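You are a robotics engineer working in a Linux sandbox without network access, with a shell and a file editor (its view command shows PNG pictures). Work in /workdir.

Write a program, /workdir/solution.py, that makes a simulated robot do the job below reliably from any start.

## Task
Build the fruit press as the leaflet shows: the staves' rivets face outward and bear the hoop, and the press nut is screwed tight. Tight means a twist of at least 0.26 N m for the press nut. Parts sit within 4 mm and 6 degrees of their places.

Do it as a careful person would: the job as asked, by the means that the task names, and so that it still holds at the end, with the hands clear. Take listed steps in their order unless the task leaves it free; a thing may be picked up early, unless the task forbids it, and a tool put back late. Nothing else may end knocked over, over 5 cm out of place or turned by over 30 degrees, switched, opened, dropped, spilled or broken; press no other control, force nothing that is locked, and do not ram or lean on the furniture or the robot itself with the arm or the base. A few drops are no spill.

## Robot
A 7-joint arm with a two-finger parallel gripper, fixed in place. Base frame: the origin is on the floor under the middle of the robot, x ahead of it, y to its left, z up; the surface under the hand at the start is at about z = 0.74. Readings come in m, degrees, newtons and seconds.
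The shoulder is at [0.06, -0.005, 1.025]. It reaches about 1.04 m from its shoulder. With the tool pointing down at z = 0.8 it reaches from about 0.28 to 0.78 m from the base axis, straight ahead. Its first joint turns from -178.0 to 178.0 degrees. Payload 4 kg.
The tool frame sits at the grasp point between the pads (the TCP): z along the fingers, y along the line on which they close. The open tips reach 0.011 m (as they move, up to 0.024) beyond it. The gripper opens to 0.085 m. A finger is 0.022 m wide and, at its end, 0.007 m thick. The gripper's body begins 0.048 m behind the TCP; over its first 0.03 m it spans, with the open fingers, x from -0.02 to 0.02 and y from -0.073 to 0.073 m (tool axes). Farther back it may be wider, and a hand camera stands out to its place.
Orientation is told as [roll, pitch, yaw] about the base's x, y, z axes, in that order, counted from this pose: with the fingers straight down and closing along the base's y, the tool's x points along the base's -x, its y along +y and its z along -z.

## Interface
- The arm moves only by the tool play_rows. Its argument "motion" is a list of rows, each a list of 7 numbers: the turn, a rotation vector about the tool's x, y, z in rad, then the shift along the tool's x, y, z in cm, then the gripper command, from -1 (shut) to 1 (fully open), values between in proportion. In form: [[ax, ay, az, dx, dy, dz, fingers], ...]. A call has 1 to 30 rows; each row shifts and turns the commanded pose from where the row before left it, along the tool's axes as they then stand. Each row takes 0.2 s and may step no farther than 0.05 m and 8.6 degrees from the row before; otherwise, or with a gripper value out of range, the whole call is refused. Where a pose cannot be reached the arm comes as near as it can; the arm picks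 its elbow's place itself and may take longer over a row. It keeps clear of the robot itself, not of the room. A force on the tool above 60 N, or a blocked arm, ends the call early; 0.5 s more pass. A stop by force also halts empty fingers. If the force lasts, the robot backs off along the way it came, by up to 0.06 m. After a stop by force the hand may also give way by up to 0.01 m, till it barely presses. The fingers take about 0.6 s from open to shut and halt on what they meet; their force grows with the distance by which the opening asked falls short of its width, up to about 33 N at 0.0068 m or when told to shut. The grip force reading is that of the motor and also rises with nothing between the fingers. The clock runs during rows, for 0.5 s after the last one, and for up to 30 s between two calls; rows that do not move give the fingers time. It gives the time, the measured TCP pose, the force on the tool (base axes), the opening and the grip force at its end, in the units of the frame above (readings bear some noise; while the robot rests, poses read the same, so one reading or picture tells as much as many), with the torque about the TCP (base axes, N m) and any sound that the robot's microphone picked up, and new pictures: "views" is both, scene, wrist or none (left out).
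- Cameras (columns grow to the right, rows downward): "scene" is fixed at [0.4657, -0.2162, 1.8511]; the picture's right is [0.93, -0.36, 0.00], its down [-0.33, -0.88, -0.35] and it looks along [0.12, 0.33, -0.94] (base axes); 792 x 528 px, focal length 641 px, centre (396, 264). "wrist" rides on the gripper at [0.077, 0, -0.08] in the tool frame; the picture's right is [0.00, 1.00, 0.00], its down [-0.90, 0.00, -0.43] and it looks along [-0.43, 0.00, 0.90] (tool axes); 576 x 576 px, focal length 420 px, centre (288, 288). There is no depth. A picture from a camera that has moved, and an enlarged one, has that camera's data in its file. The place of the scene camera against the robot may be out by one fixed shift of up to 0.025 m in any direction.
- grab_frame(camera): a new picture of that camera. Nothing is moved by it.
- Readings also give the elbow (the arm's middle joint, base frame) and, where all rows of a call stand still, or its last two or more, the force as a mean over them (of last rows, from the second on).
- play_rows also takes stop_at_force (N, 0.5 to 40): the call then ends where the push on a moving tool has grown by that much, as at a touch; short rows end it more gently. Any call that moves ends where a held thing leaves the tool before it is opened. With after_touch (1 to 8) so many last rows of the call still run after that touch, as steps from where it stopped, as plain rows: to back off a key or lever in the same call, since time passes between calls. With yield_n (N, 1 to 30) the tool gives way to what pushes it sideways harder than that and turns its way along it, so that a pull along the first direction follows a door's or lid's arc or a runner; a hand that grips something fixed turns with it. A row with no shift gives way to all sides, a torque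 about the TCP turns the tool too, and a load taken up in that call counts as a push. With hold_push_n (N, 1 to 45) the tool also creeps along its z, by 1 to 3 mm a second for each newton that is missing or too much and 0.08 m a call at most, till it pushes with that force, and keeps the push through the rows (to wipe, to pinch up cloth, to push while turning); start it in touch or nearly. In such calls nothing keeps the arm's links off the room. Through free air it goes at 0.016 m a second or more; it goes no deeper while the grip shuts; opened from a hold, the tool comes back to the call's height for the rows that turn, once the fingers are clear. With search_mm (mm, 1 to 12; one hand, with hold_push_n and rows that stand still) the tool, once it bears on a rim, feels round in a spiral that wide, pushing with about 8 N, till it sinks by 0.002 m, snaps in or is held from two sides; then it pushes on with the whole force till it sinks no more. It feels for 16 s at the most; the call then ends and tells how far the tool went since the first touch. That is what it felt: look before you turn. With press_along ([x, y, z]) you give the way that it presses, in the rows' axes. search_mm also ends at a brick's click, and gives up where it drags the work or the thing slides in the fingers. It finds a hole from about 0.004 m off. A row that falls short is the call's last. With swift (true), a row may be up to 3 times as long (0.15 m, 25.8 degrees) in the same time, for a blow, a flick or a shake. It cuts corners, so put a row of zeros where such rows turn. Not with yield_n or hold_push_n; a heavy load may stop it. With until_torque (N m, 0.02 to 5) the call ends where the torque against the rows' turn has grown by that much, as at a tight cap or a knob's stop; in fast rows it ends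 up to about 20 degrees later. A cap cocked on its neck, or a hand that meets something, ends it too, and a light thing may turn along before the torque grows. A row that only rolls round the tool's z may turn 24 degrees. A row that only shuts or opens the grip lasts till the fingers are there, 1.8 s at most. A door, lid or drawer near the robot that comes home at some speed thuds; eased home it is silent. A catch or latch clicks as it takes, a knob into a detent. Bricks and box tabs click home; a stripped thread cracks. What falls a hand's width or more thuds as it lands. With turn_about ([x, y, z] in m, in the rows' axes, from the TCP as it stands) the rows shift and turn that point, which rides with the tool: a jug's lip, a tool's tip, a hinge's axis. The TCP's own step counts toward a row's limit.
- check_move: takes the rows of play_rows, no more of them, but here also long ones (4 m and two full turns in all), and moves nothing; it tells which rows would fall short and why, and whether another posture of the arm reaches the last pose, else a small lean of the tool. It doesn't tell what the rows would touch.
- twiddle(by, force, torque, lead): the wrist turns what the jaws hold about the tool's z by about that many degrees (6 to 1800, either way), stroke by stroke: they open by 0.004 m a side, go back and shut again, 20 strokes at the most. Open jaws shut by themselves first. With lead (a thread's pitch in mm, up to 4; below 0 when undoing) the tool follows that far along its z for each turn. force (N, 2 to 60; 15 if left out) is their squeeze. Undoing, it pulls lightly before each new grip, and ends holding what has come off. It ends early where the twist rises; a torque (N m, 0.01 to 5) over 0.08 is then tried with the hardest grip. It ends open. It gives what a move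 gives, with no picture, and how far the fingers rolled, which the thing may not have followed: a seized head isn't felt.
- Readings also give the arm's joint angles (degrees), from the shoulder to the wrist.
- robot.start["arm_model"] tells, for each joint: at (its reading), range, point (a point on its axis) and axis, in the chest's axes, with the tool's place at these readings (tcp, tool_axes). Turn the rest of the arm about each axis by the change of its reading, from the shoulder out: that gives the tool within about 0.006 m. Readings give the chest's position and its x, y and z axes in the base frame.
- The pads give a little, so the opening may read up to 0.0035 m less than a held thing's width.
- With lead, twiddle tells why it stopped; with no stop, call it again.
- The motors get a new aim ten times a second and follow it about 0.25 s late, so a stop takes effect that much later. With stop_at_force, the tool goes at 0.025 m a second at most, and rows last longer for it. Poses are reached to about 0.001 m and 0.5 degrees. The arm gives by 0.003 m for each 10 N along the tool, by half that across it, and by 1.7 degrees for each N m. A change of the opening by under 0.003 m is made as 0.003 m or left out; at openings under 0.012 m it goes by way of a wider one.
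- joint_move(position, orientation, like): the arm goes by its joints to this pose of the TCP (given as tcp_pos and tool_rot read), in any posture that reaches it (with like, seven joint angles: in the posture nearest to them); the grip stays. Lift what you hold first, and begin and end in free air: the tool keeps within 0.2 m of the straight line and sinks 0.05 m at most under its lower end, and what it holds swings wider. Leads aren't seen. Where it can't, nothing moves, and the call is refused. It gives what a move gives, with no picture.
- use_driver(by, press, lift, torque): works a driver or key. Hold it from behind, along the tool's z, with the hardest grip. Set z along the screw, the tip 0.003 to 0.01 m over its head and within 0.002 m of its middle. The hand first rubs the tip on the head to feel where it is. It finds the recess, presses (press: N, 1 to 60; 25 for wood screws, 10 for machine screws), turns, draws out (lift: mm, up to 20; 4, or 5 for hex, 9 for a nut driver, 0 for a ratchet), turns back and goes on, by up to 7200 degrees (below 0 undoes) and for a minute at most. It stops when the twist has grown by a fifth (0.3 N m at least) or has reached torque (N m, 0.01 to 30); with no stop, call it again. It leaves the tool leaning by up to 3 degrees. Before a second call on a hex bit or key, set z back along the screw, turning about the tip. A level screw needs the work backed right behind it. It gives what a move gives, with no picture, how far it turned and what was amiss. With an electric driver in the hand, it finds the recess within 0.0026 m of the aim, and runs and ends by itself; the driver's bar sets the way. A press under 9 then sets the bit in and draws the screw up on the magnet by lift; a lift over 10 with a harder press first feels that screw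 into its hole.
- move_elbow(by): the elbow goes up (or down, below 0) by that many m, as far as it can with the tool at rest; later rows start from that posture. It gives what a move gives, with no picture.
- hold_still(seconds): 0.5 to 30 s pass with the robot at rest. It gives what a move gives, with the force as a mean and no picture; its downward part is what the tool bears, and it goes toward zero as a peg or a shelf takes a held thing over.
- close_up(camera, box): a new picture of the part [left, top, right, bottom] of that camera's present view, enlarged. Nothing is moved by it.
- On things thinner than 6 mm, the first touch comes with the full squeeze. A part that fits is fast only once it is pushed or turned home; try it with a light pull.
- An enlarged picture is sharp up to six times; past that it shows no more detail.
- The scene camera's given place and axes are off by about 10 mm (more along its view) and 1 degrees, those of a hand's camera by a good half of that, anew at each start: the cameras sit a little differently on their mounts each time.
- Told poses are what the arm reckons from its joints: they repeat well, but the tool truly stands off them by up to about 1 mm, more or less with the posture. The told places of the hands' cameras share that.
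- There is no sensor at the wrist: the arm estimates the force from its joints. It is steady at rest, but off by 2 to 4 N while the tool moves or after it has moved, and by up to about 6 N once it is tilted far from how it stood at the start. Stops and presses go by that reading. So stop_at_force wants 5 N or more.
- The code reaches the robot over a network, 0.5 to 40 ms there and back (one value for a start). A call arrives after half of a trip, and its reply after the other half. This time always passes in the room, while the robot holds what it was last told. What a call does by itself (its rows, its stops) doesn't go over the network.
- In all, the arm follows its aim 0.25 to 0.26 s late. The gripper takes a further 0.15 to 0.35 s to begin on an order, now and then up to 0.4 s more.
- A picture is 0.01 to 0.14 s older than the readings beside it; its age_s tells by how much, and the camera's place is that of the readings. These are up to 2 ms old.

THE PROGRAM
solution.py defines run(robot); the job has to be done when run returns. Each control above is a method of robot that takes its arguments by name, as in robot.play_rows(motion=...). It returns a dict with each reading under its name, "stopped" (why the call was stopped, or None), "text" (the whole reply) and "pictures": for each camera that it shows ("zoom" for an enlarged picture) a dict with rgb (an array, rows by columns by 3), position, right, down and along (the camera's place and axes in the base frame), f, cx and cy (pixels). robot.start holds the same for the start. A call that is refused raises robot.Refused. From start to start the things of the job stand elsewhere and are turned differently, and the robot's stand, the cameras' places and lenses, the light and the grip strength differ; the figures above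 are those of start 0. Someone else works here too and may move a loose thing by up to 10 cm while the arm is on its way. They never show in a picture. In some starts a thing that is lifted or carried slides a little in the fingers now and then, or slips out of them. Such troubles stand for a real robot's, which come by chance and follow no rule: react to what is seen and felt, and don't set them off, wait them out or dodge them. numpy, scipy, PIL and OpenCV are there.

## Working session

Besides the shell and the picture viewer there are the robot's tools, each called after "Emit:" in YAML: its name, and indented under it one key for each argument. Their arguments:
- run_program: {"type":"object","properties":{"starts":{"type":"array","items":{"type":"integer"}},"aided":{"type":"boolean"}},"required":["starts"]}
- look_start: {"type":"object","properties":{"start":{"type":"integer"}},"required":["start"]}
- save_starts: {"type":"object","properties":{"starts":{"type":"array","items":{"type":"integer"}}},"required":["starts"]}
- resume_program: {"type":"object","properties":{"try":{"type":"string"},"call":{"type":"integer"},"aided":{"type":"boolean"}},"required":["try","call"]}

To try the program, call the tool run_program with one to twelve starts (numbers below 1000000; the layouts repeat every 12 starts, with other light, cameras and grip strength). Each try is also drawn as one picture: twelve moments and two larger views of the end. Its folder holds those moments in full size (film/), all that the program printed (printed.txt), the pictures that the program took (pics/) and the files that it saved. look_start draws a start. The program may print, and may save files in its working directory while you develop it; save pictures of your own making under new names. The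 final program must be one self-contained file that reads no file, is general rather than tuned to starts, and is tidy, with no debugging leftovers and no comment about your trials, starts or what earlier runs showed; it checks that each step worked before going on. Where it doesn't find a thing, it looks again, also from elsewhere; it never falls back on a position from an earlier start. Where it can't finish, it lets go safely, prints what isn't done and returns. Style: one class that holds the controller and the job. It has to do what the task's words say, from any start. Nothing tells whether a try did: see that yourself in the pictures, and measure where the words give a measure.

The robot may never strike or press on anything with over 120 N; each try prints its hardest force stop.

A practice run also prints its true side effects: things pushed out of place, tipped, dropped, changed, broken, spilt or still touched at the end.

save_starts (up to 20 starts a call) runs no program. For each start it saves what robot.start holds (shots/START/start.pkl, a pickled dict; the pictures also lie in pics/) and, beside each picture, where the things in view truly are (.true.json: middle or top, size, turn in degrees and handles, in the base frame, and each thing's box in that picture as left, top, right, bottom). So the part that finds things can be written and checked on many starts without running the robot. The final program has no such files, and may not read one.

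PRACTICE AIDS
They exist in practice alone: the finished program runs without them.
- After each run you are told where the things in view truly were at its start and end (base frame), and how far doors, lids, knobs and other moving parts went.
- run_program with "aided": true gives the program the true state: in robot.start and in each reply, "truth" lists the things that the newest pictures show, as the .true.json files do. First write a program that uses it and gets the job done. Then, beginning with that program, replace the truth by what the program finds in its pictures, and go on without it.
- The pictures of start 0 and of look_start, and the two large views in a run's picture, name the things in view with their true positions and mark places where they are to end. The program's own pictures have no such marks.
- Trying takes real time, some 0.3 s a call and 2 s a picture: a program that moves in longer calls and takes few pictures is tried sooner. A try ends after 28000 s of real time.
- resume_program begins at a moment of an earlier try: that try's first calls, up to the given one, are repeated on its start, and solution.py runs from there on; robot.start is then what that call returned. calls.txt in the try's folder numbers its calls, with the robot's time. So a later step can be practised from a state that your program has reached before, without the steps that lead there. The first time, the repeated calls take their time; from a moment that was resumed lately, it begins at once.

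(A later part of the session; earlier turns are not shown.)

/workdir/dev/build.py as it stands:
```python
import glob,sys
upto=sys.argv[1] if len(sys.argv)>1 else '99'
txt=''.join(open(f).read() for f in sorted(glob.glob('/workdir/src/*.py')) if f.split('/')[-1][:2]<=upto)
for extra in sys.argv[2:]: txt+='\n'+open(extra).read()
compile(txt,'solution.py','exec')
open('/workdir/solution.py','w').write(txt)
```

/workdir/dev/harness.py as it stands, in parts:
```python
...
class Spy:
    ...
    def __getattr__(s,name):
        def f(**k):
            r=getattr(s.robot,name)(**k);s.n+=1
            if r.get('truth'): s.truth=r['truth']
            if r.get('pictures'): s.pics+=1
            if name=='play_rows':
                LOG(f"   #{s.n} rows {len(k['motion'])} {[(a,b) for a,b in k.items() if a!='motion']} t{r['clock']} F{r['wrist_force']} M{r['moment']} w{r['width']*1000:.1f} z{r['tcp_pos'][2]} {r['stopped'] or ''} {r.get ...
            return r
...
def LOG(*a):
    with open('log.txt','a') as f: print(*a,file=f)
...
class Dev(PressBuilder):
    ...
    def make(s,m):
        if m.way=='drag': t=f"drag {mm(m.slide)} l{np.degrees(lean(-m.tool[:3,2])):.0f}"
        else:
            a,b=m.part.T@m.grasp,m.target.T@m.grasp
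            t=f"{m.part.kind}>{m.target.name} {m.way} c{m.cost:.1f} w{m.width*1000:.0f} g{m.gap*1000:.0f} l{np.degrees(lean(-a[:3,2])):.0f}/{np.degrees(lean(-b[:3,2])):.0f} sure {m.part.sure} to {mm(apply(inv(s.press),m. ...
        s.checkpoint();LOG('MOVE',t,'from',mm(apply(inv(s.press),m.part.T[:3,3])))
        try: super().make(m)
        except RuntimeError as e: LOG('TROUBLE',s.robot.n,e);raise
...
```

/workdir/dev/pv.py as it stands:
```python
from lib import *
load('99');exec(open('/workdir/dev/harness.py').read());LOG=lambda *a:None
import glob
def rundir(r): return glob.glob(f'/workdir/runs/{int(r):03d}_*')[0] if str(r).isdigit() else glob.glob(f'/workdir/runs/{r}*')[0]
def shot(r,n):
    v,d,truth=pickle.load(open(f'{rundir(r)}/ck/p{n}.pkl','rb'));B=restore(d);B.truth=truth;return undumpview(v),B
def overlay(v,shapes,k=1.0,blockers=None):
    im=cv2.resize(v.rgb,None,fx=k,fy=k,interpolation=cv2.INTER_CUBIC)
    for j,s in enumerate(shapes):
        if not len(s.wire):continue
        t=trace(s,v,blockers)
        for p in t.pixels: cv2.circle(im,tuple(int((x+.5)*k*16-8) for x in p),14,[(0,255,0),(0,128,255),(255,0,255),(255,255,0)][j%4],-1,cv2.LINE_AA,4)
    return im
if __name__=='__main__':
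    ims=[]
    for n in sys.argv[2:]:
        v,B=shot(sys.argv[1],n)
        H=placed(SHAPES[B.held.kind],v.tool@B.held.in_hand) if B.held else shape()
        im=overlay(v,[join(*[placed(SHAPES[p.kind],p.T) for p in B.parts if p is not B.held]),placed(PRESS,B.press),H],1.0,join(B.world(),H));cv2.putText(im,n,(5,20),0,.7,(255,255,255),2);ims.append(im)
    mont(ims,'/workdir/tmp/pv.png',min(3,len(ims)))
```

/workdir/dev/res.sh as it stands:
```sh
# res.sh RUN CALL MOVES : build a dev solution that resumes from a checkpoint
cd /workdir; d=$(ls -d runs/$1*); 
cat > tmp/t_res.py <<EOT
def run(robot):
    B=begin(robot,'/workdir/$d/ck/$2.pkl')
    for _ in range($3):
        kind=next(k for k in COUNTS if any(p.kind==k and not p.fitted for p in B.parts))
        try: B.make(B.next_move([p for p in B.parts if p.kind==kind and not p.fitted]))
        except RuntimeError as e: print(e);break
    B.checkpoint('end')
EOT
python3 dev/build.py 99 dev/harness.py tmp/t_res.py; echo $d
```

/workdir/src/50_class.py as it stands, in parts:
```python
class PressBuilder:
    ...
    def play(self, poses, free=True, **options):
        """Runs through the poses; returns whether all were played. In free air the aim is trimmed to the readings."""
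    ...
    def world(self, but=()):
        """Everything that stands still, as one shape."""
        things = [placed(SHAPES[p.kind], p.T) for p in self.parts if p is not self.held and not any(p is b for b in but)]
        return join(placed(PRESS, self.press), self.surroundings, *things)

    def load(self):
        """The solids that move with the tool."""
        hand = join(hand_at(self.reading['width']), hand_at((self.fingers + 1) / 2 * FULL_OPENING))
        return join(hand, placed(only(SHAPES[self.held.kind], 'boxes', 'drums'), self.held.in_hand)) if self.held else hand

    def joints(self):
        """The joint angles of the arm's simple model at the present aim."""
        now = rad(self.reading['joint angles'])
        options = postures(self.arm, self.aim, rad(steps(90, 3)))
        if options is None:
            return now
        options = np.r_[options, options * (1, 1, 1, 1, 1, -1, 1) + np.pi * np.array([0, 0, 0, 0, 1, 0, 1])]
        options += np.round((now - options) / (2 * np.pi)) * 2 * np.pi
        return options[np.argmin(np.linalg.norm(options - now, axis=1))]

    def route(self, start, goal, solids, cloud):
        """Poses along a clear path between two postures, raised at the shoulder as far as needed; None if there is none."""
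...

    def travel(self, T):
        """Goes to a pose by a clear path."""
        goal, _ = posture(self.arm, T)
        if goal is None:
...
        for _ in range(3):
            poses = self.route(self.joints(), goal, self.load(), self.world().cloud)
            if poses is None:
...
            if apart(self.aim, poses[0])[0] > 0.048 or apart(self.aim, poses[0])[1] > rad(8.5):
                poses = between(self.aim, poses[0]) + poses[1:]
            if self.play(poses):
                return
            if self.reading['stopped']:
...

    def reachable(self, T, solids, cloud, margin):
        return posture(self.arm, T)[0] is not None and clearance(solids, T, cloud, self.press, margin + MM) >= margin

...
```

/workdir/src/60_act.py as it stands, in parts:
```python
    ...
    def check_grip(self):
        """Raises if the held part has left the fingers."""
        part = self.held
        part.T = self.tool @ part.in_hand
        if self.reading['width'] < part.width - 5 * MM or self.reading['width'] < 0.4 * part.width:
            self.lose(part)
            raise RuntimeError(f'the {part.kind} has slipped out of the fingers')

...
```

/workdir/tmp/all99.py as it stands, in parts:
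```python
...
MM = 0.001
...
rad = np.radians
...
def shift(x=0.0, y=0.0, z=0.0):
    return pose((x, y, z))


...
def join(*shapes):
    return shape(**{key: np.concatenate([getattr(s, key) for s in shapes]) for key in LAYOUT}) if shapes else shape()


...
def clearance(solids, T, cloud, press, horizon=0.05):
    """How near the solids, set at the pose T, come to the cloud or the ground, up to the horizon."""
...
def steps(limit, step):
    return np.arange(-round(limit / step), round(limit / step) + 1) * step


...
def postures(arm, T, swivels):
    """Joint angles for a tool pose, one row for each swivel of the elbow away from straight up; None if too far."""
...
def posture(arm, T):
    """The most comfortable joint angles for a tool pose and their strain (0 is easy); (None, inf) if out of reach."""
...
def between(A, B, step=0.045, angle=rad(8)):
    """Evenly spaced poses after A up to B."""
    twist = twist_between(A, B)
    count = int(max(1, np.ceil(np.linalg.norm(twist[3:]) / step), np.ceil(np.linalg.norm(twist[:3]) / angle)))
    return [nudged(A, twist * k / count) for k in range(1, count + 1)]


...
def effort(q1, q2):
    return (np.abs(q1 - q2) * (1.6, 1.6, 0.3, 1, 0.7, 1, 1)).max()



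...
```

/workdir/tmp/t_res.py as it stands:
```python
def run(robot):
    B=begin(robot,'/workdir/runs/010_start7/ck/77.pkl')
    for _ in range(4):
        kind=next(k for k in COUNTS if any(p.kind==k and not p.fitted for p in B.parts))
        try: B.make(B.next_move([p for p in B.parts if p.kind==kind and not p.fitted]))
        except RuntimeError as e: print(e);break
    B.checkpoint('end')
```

```bash
cd /workdir; cat runs/011_start7/log.txt | cut -c1-200; cd dev; python3 pv.py 11 $(ls ../runs/011*/ck | grep '^p' | tr -d 'p.kl' | sort -n)
```

```text
CHECKPOINT 77  clock 94.6 real 57
MOVE drain tube>press firm c0.9 w26 g7 l30/30 sure True to [0.0, 0.0, 22.5] from [-315.0, -50.1, -15.2]
   #78 rows 21 [] t102.2 F[0.0, -2.3, 0.7] M[0.33, 0.33, 0.31] w40.0 z0.8955  
  p80 confirm drain tube credit 0.72 [-0.1, -0.0, 0.0] [0.1, 0.0, -0.2]
   #81 rows 2 [] t104.2 F[0.2, -1.0, -0.1] M[0.18, 0.13, 0.25] w39.6 z0.8612  
   #82 rows 5 [('stop_at_force', 8)] t105.9 F[-1.4, -2.1, 1.6] M[0.3, 0.06, 0.37] w39.6 z0.8423  
   #83 rows 4 [('stop_at_force', 6)] t107.4 F[0.3, -0.3, 1.1] M[-0.06, 0.29, 0.11] w40.0 z0.8367  
   #84 rows 1 [] t108.8 F[0.0, -0.5, 1.4] M[0.1, 0.21, 0.13] w25.5 z0.8367  
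   #85 rows 4 [('stop_at_force', 20)] t110.1 F[1.5, -1.4, -2.9] M[0.06, 0.27, -0.03] w25.5 z0.8487  
   #86 rows 3 [] t111.2 F[0.3, -1.6, -2.2] M[0.17, 0.28, 0.06] w25.5 z0.8818  
   #87 rows 12 [] t114.4 F[-1.9, -0.2, -1.0] M[-0.23, 0.08, -0.12] w25.5 z1.0716  
  p89 hold credit 0.78 [0.0, -0.0, 0.0] [-0.2, 0.0, -0.2]
   #90 rows 1 [] t116.3 F[-0.2, -0.9, -1.0] M[-0.2, 0.12, 0.03] w25.5 z1.073  
  bring 0.0 -> [0.3, -0.0, 0.3] [-0.1, -0.2, 0.5]
   #91 rows 1 [] t117.0 F[0.2, -2.7, -0.8] M[0.04, 0.24, 0.2] w25.5 z1.0662  
  bring 192.0 -> [-0.3, -0.2, 0.1] [-0.0, 0.7, 191.7]
   #92 rows 3 [('stop_at_force', 8)] t118.2 F[0.3, -0.6, 2.2] M[-0.58, 0.51, 0.04] w25.5 z1.0549  
  bring 181.0 -> [-0.3, -0.1, 0.0] [-0.0, -0.5, 180.4]
  p94 hold credit 0.76 [0.0, -0.0, 0.0] [-0.1, 0.0, 0.1]
  p94 sight [0.0, 0.0, 0.0]
   #95 rows 2 [] t120.3 F[-1.1, 0.0, 2.2] M[-0.5, 0.32, -0.05] w25.5 z1.0536  
  bring 178.5 -> [0.4, 0.1, -0.0] [0.2, 0.1, 179.0]
   #96 rows 2 [] t121.2 F[-0.1, -1.9, 0.6] M[-0.03, 0.33, 0.0] w25.5 z1.05  
  bring 176.0 -> [-0.0, 0.1, -0.0] [-0.1, 0.0, 175.4]
   #97 rows 11 [('stop_at_force', 6)] t124.0 F[-1.7, -2.4, 0.2] M[0.02, -0.03, 0.09] w25.5 z1.0394  
  bring 165.0 -> [-0.0, 0.1, -0.0] [-0.7, 0.2, 164.8]
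   #98 rows 30 [('stop_at_force', 10)] t130.5 F[0.6, -1.2, -0.7] M[-0.38, 0.21, 0.15] w25.5 z0.8943  
   #99 rows 3 [('stop_at_force', 10)] t131.7 F[-0.4, -2.0, 0.0] M[-0.09, 0.24, 0.13] w25.5 z0.8801  
  bring 4.0 -> [-0.0, 0.1, -0.0] [0.1, 0.3, 5.5]
   #100 rows 9 [('stop_at_force', 7)] t134.0 F[-0.2, -0.9, 1.2] M[-0.22, 0.1, 0.07] w25.5 z0.8726  
  bring -3.0 -> [-0.1, 0.0, -0.1] [0.2, 0.3, -2.0]
   #101 rows 1 [] t135.1 F[0.3, -1.1, 2.1] M[-0.21, 0.11, 0.06] w34.4 z0.8713  
   #102 rows 3 [] t136.2 F[0.7, -0.2, -0.4] M[-0.28, 0.11, -0.06] w34.4 z0.8894  
   #103 rows 2 [] t137.3 F[0.1, -1.1, 1.8] M[-0.14, 0.22, 0.06] w34.4 z0.9321  
  p105 confirm drain tube credit 0.61 [-0.0, -0.0, -0.0] [-0.1, 0.2, -0.0]
CHECKPOINT 105  clock 138.4 real 111
MOVE stave>press firm c0.5 w30 g7 l15/15 sure True to [0.0, -61.5, 35.0] from [-326.8, 48.1, -3.0]
TROUBLE 105 there is no clear path
CHECKPOINT 105 end clock 138.4 real 111
```

View /workdir/tmp/pv.png

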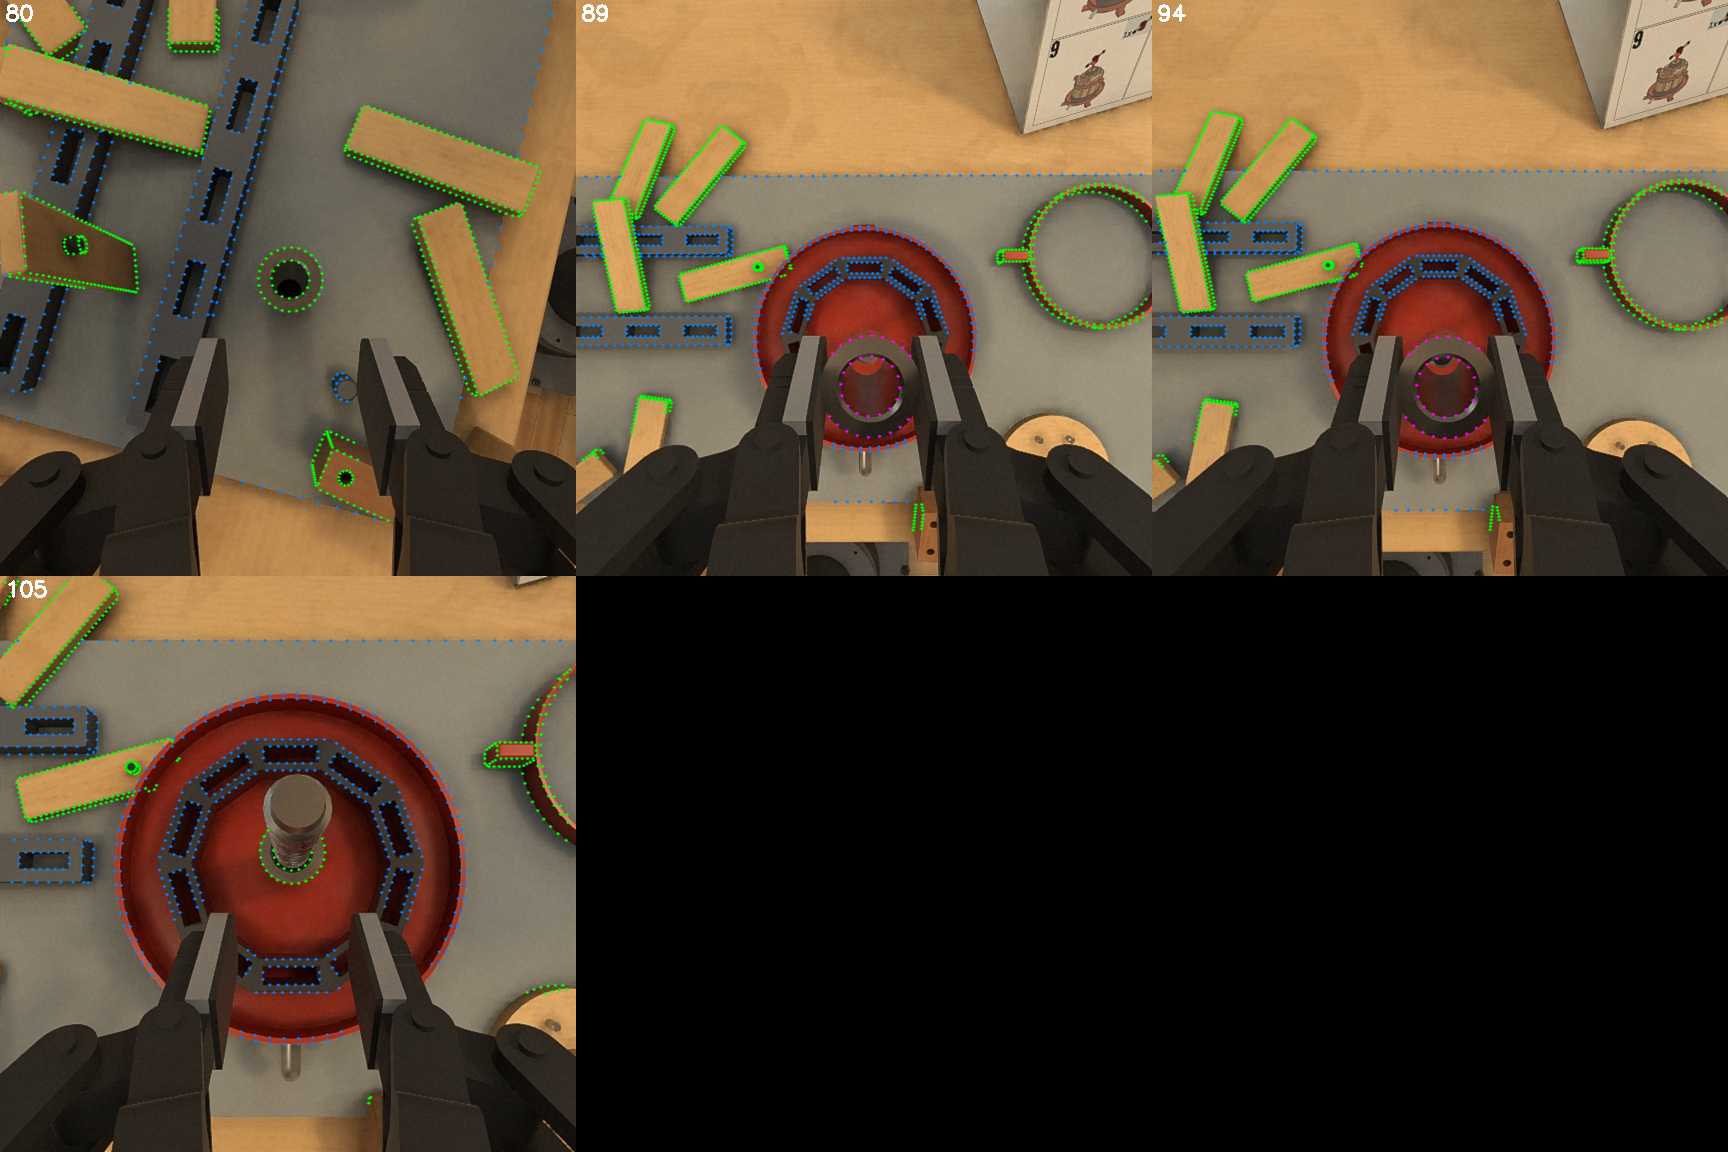

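```bash
cd /workdir; python3 - <<'EOF'
s=open('/workdir/src/50_class.py').read()
old=s[s.index("    def travel(self, T):"):s.index("    def reachable")]
new='''    def escapes(self, T, solids, cloud):
        """Short straight ways from a pose into open space, each as a list of poses, the handiest first."""
        here, gap = posture(self.arm, T)[0], clearance(solids, T, cloud, self.press)
        ways = [(max(0.028 - gap, 0), [T])]
        for move in (0.035 * Z, -0.04 * T[:3, 2], 0.07 * Z, -0.08 * T[:3, 2], 0.12 * Z):
            poses = between(T, shift(*move) @ T, 0.018)
            gaps, there = [clearance(solids, P, cloud, self.press) for P in poses], posture(self.arm, poses[-1])[0]
            if there is not None and (here is None or effort(here, there) < 1.2) and min(gaps) > min(gap - 3 * MM, 0.012):
                ways.append((max(0.028 - gaps[-1], 0) + 0.05 * np.linalg.norm(move), [T] + poses))
        return [poses for _, poses in sorted(ways, key=lambda way: way[0])]

    def path(self, T):
        """Poses along a clear path from the present aim to T."""
        solids, cloud = self.load(), self.world().cloud
        ways = list(itertools.product(*[enumerate(self.escapes(end, solids, cloud)) for end in (self.aim, T)]))
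        for (_, out), (_, back) in sorted(ways, key=lambda pair: pair[0][0] + pair[1][0])[:10]:
            poses = self.route(self.joints(out[-1]), posture(self.arm, back[-1])[0], solids, cloud)
            if poses:
                return out[1:] + between(out[-1], poses[0], 0.048, rad(8.5)) + poses[1:] + back[-2::-1]
        raise RuntimeError('there is no clear path')

    def travel(self, T):
        """Goes to a pose by a clear path."""
        if posture(self.arm, T)[0] is None:
            raise RuntimeError('a pose is out of reach')
        for _ in range(3):
            if self.play(self.path(T)):
                return
            if self.held:
                self.check_grip()
            if self.reading['stopped']:
                raise RuntimeError('the arm was stopped: ' + str(self.reading['stopped']))
        raise RuntimeError('the arm falls short of a pose')

'''
s=s.replace(old,new)
s=s.replace('''    def joints(self):
        """The joint angles of the arm's simple model at the present aim."""''','''    def joints(self, T):
        """The joint angles of the arm's simple model at a pose near the present one."""''').replace("options = postures(self.arm, self.aim, rad(steps(90, 3)))","options = postures(self.arm, T, rad(steps(90, 3)))")
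open('/workdir/src/50_class.py','w').write(s)
s=open('/workdir/dev/harness.py').read()
s=s.replace("""                LOG(f"   #{s.n} rows {len(k['motion'])} {[(a,b) for a,b in k.items() if a!='motion']} t{r['clock']} F{r['wrist_force']} M{r['moment']} w{r['width']*1000:.1f} z{r['tcp_pos'][2]} {r['stopped'] or ''} {r.get('sound') or ''}")""",
"""                LOG(f"   #{s.n} r{len(k['motion'])} {' '.join(f'{a[:6]}={b}' for a,b in k.items() if a!='motion')} t{r['clock']} F{r['wrist_force']} Mz{r['moment'][2]} w{r['width']*1000:.1f} z{r['tcp_pos'][2]} {r['stopped'] or ''} {r.get('sound') or ''}")""")
open('/workdir/dev/harness.py','w').write(s)
EOF
sh dev/res.sh 011 105 7; sed -i 's/^        s.checkpoint();LOG/        s.checkpoint();LOG/' dev/harness.py; head -3 runs/011_start7/calls.txt; tail -2 runs/011_start7/calls.txt
```

```text
runs/011_start7
1 3.8 s play_rows
2 4.8 s hold_still
3 4.9 s grab_frame
104 138.4 s hold_still
105 138.4 s grab_frame
```

Emit:
resume_program:
  try: "011_start7"
  call: 105

```text
start 7: the program ran to its end; ended at 358 s after 169 calls; force stops 1, the hardest at 61 N; side effects: press stave3 is still touched; picture: runs/012_start7/film.png
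truly, at the start (base frame, m): press stave middle [0.475, 0.503, 0.758], turned -120.0 degrees; press stave middle [0.288, 0.438, 0.757], turned -53.0 degrees; press stave middle [0.196, 0.679, 0.795], turned 38.0 degrees; press stave middle [0.257, 0.766, 0.795], turned 59.0 degrees; press stave middle [0.325, 0.63, 0.806], turned -23.0 degrees; press stave middle [0.13, 0.509, 0.795], turned 115.0 degrees; press stave middle [0.41, 0.591, 0.768], turned 140.0 degrees; press stave middle [0.483, 0.652, 0.754], turned -57.0 degrees; press stave middle [0.21, 0.468, 0.756], turned 82.0 degrees; press stave middle [0.52, 0.603, 0.752], turned 97.0 degrees; pressing block middle [0.156, 0.57, 0.769], turned -144.0 degrees; pressing block middle [0.44, 0.198, 0.766], turned 41.0 degrees; drain tube middle [0.265, 0.555, 0.793], turned 120.0 degrees; press hoop middle [0.745, 0.257, 0.76], turned -45.0 degrees; pressing plate middle [0.559, 0.144, 0.767], turned 135.0 degrees; thrust disc middle [0.638, 0.017, 0.757], turned -67.0 degrees
truly, at the end (base frame, m): press stave middle [0.475, 0.503, 0.758], turned -120.0 degrees; press stave middle [0.289, 0.438, 0.757], turned -53.0 degrees; press stave middle [0.553, 0.31, 0.842], turned 27.0 degrees; press stave middle [0.594, 0.363, 0.976], turned 63.0 degrees; press stave middle [0.478, 0.322, 0.842], turned -45.0 degrees; press stave middle [0.534, 0.432, 0.842], turned 171.0 degrees; press stave middle [0.41, 0.591, 0.768], turned 139.0 degrees; press stave middle [0.483, 0.652, 0.754], turned -57.0 degrees; press stave middle [0.209, 0.468, 0.756], turned 82.0 degrees; press stave middle [0.52, 0.603, 0.752], turned 97.0 degrees; pressing block middle [0.156, 0.57, 0.769], turned -144.0 degrees; pressing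 block middle [0.439, 0.198, 0.765], turned 42.0 degrees; press hoop middle [0.745, 0.257, 0.76], turned -45.0 degrees; pressing plate middle [0.559, 0.144, 0.767], turned 135.0 degrees; thrust disc middle [0.637, 0.016, 0.756], turned -67.0 degrees; brass washer middle [0.738, 0.047, 0.76], turned -45.0 degrees
the stave does not go in
```

```bash
cd /workdir; cat runs/012_start7/log.txt | cut -c1-170 | awk 'NR<=34 || /MOVE|TROUBLE|confirm/' ; echo ....; awk '/MOVE/{n++} n==4' runs/012_start7/log.txt | cut -c1-190 | head -52
```

```text
CHECKPOINT 105  clock 138.4 real 46
MOVE stave>press firm c0.5 w30 g7 l15/15 sure True to [0.0, -61.5, 35.0] from [-326.8, 48.1, -3.0]
   #106 r18  t144.3 F[1.7, -1.7, 1.4] Mz0.26 w44.4 z0.8989  
  p108 confirm stave credit 0.71 [-0.1, -0.0, 0.1] [-0.0, -0.0, -0.1]
   #109 r3  t146.5 F[0.0, 0.1, 1.0] Mz-0.04 w44.4 z0.8595  
   #110 r5 stop_a=8 t148.1 F[-0.3, -3.7, 1.1] Mz0.22 w44.4 z0.8372  
   #111 r4 stop_a=6 t149.4 F[0.8, -2.1, 2.6] Mz0.03 w44.4 z0.8313  
   #112 r1  t151.2 F[1.0, -2.1, 3.0] Mz0.06 w30.0 z0.8313  
   #113 r4 stop_a=20 t152.6 F[1.5, -2.5, -0.8] Mz-0.06 w30.0 z0.8438  
   #114 r3  t153.7 F[-0.1, -1.8, 1.4] Mz-0.11 w30.0 z0.8761  
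   #115 r21  t158.7 F[1.1, -0.2, 1.7] Mz0.13 w30.0 z0.9144  
  p117 hold credit 0.82 [-0.1, 0.1, -0.0] [0.3, 0.1, -0.2]
   #118 r1  t160.7 F[1.8, -1.9, 1.0] Mz0.04 w30.0 z0.9144  
  bring 0.0 -> [0.0, -0.1, -0.1] [-0.2, -0.3, 0.3]
   #119 r1  t161.5 F[0.1, -0.6, 2.3] Mz0.01 w30.0 z0.9065  
  bring 38.0 -> [0.0, -0.1, -0.1] [0.2, 0.0, 37.4]
   #120 r3 stop_a=8 t162.6 F[1.2, -2.9, 1.0] Mz0.27 w30.0 z0.8968  
  bring 27.0 -> [0.0, -0.1, 0.0] [0.1, 0.1, 27.7]
  p122 hold credit 0.84 [-0.1, -0.0, -0.0] [0.1, 0.1, -0.1]
  p122 sight [0.2, 0.1, 0.1]
   #123 r2  t164.8 F[1.4, -3.6, 2.5] Mz0.15 w30.0 z0.8932  
  bring 24.5 -> [-0.2, -0.1, 0.0] [-0.4, 0.2, 24.1]
   #124 r2  t165.7 F[0.2, -2.8, 2.9] Mz0.21 w30.0 z0.8909  
  bring 22.0 -> [0.1, 0.4, -0.0] [0.5, -0.1, 21.8]
   #125 r11 stop_a=6 t168.4 F[0.7, -1.6, 1.9] Mz0.12 w30.0 z0.8804  
  bring 11.0 -> [-0.2, -0.1, 0.0] [-0.5, -0.0, 11.3]
   #126 r2 stop_a=10 t169.4 F[2.2, -2.8, 0.2] Mz0.14 w30.0 z0.873  
  bring 4.0 -> [-0.0, -0.2, 0.0] [-0.1, -0.3, 3.9]
   #127 r7 stop_a=7 t171.3 F[0.7, -2.9, 4.0] Mz0.19 w30.0 z0.8675  
  bring -3.0 -> [-0.1, -0.1, -0.1] [0.2, -0.4, -1.6]
   #128 r1  t172.4 F[-0.1, -1.4, 2.1] Mz0.2 w38.9 z0.8664  
   #129 r3  t173.6 F[0.4, -3.3, -1.9] Mz-0.01 w38.9 z0.886  
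   #130 r2  t174.5 F[1.1, -2.5, -0.1] Mz0.21 w38.9 z0.9349  
  p132 confirm stave credit 0.75 [-0.1, 0.1, 0.4] [0.2, -0.1, -0.1]
MOVE stave>press firm c0.5 w30 g7 l0/0 sure True to [-36.1, 49.8, 35.0] from [-378.8, -181.0, -13.9]
  p135 confirm stave credit 0.81 [0.0, -0.0, 0.5] [0.1, 0.2, -0.2]
  p160 confirm stave credit 0.64 [0.1, 0.0, 0.1] [0.1, -0.2, -0.1]
MOVE stave>press firm c0.5 w30 g7 l15/15 sure True to [58.5, -19.0, 35.0] from [-454.8, -10.8, -14.1]
  p163 confirm stave credit 0.86 [-0.0, -0.1, -0.0] [0.1, 0.1, 0.1]
  p187 confirm stave credit 0.62 [0.1, 0.1, -0.0] [0.2, -0.5, -0.2]
MOVE stave>press firm c0.9 w9 g7 l30/30 sure True to [58.5, 19.0, 35.0] from [-473.0, 92.2, -14.2]
  p190 confirm stave credit 0.47 [-0.0, -0.0, -0.2] [0.1, -0.0, 0.2]
TROUBLE 274 the stave does not go in
....
MOVE stave>press firm c0.9 w9 g7 l30/30 sure True to [58.5, 19.0, 35.0] from [-473.0, 92.2, -14.2]
   #188 r22  t258.4 F[1.8, -0.9, 1.4] Mz0.1 w22.9 z0.9099  
  p190 confirm stave credit 0.47 [-0.0, -0.0, -0.2] [0.1, -0.0, 0.2]
   #191 r2  t260.4 F[-0.8, -4.3, 1.9] Mz0.34 w22.9 z0.8769  
   #192 r5 stop_a=8 t261.9 F[0.2, -2.6, 2.1] Mz0.2 w22.9 z0.8573  
   #193 r4 stop_a=6 t263.3 F[0.1, -1.4, 3.5] Mz0.03 w22.9 z0.8508  
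   #194 r1  t264.4 F[-0.1, -2.9, 3.4] Mz0.36 w9.2 z0.8509  
   #195 r4 stop_a=20 t265.7 F[1.2, -3.1, -0.2] Mz-0.01 w9.2 z0.8625  
   #196 r3  t266.9 F[-0.2, -1.8, -1.0] Mz-0.01 w8.9 z0.8968  
   #197 r19  t271.4 F[-0.4, -1.6, 2.2] Mz0.08 w8.9 z1.0341  
  p199 hold credit 0.38 [0.0, -18.0, -0.0] [0.7, 0.0, -8.6]
   #200 r3  t273.8 F[-0.4, -0.3, 1.7] Mz-0.09 w8.9 z1.0222  
  bring 0.0 -> [-0.0, -0.1, -0.1] [0.0, 0.4, -0.1]
   #201 r7  t275.7 F[0.1, 0.7, 0.0] Mz0.0 w8.9 z0.9263  
  bring 38.0 -> [-0.1, -0.1, -0.1] [-0.1, -0.2, 37.8]
   #202 r3 stop_a=8 t276.8 F[2.2, 0.6, 1.9] Mz0.05 w8.9 z0.9161  
  bring 27.0 -> [0.2, 0.3, -0.0] [0.2, -0.2, 27.6]
  p204 hold credit 0.45 [-0.0, 6.0, -0.0] [15.1, -0.0, -11.6]
  p204 sight [-0.0, 0.2, -0.0]
   #205 r11  t280.8 F[-5.8, -5.3, 25.0] Mz0.09 w9.2 z0.9116  
  bring 24.5 -> [1.0, -1.0, 0.1] [2.4, 1.0, 40.6]
   #206 r10  t283.3 F[-10.1, -9.8, 51.6] Mz-0.03 w9.6 z0.911  
  bring 22.0 -> [0.9, -1.2, 0.1] [2.7, 0.3, 40.0]
   #207 r29 stop_a=6 t285.0 F[-3.9, -2.6, 5.3] Mz-0.09 w9.2 z0.912 stopped in row 6: the force on the tool changed by as much as was asked; the commanded pose now lies on the row's line, as 
  bring 11.0 -> [1.1, -1.1, 0.1] [4.0, 0.9, 41.0]
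   #208 r4 stop_a=8 t286.2 F[-3.1, -1.1, 2.3] Mz-0.09 w9.2 z0.9121 stopped in row 3: the force on the tool changed by as much as was asked; the commanded pose now lies on the row's line, as 
  bring 27.0 -> [0.6, -0.8, -0.1] [3.6, 2.0, 40.9]
  p210 hold credit 0.53 [-0.0, -0.0, -0.0] [0.0, -0.0, 0.1]
  p210 sight [-0.0, 0.2, -0.1]
   #211 r9  t289.7 F[-5.9, -3.8, 27.6] Mz0.09 w9.2 z0.9114  
  bring 24.5 -> [0.9, -1.4, 0.2] [2.6, 1.4, 40.5]
   #212 r10  t292.2 F[-10.6, -7.7, 53.9] Mz-0.02 w10.0 z0.911  
  bring 22.0 -> [0.8, -1.2, -0.1] [3.8, -0.3, 40.0]
   #213 r29 stop_a=6 t294.0 F[0.9, -2.2, 5.5] Mz0.22 w9.2 z0.911 stopped in row 6: the force on the tool passed its limit at 61 N (the readings are from after the stop); the commanded pose i
  bring 11.0 -> [1.4, -1.5, -0.4] [7.7, -0.6, 40.2]
   #214 r4 stop_a=8 t295.3 F[-0.1, -2.0, 2.5] Mz0.02 w8.9 z0.9107 stopped in row 4: the force on the tool changed by as much as was asked; the commanded pose now lies on the row's line, as f
  bring 27.0 -> [1.1, -1.8, -0.5] [7.0, -0.3, 39.8]
  p216 hold credit 0.48 [-0.0, -0.1, -0.0] [0.1, -0.0, 0.1]
  p216 sight [-0.1, 0.4, -0.1]
   #217 r8  t298.6 F[-0.3, -5.0, 20.8] Mz-0.03 w8.9 z0.911  
  bring 24.5 -> [0.6, -1.8, -0.2] [6.2, -0.9, 40.0]
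   #218 r10  t301.1 F[-1.9, -11.6, 48.3] Mz-0.14 w8.9 z0.9108  
  bring 22.0 -> [0.7, -1.8, -0.5] [6.0, -1.0, 39.8]
   #219 r29 stop_a=6 t302.9 F[0.1, -1.1, 4.0] Mz0.11 w8.9 z0.9103 stopped in row 6: the force on the tool changed by as much as was asked; the commanded pose now lies on the row's line, as f
  bring 11.0 -> [0.7, -1.7, -0.5] [7.0, 0.5, 39.3]
   #220 r4 stop_a=8 t304.1 F[-0.7, -4.2, 1.6] Mz0.05 w8.9 z0.9101 stopped in row 4: the force on the tool changed by as much as was asked; the commanded pose now lies on the row's line, as f
  bring 27.0 -> [1.0, -1.9, -0.7] [7.1, 1.6, 39.2]
  p222 hold credit 0.51 [0.0, -19.8, 0.0] [-18.9, 0.0, -8.0]
  p222 sight [0.4, 0.5, -0.0]
   #223 r6  t307.0 F[0.4, -0.8, 2.3] Mz-0.19 w8.9 z0.902  
  bring 24.5 -> [-0.0, 0.1, 0.2] [0.8, 0.6, 25.1]
   #224 r2  t308.0 F[1.8, -0.9, 8.1] Mz0.13 w8.9 z0.9021  
```

```bash
cd /workdir/dev; python3 pv.py 12 190 199 204 122 132 187
```

```text
(no output)
```

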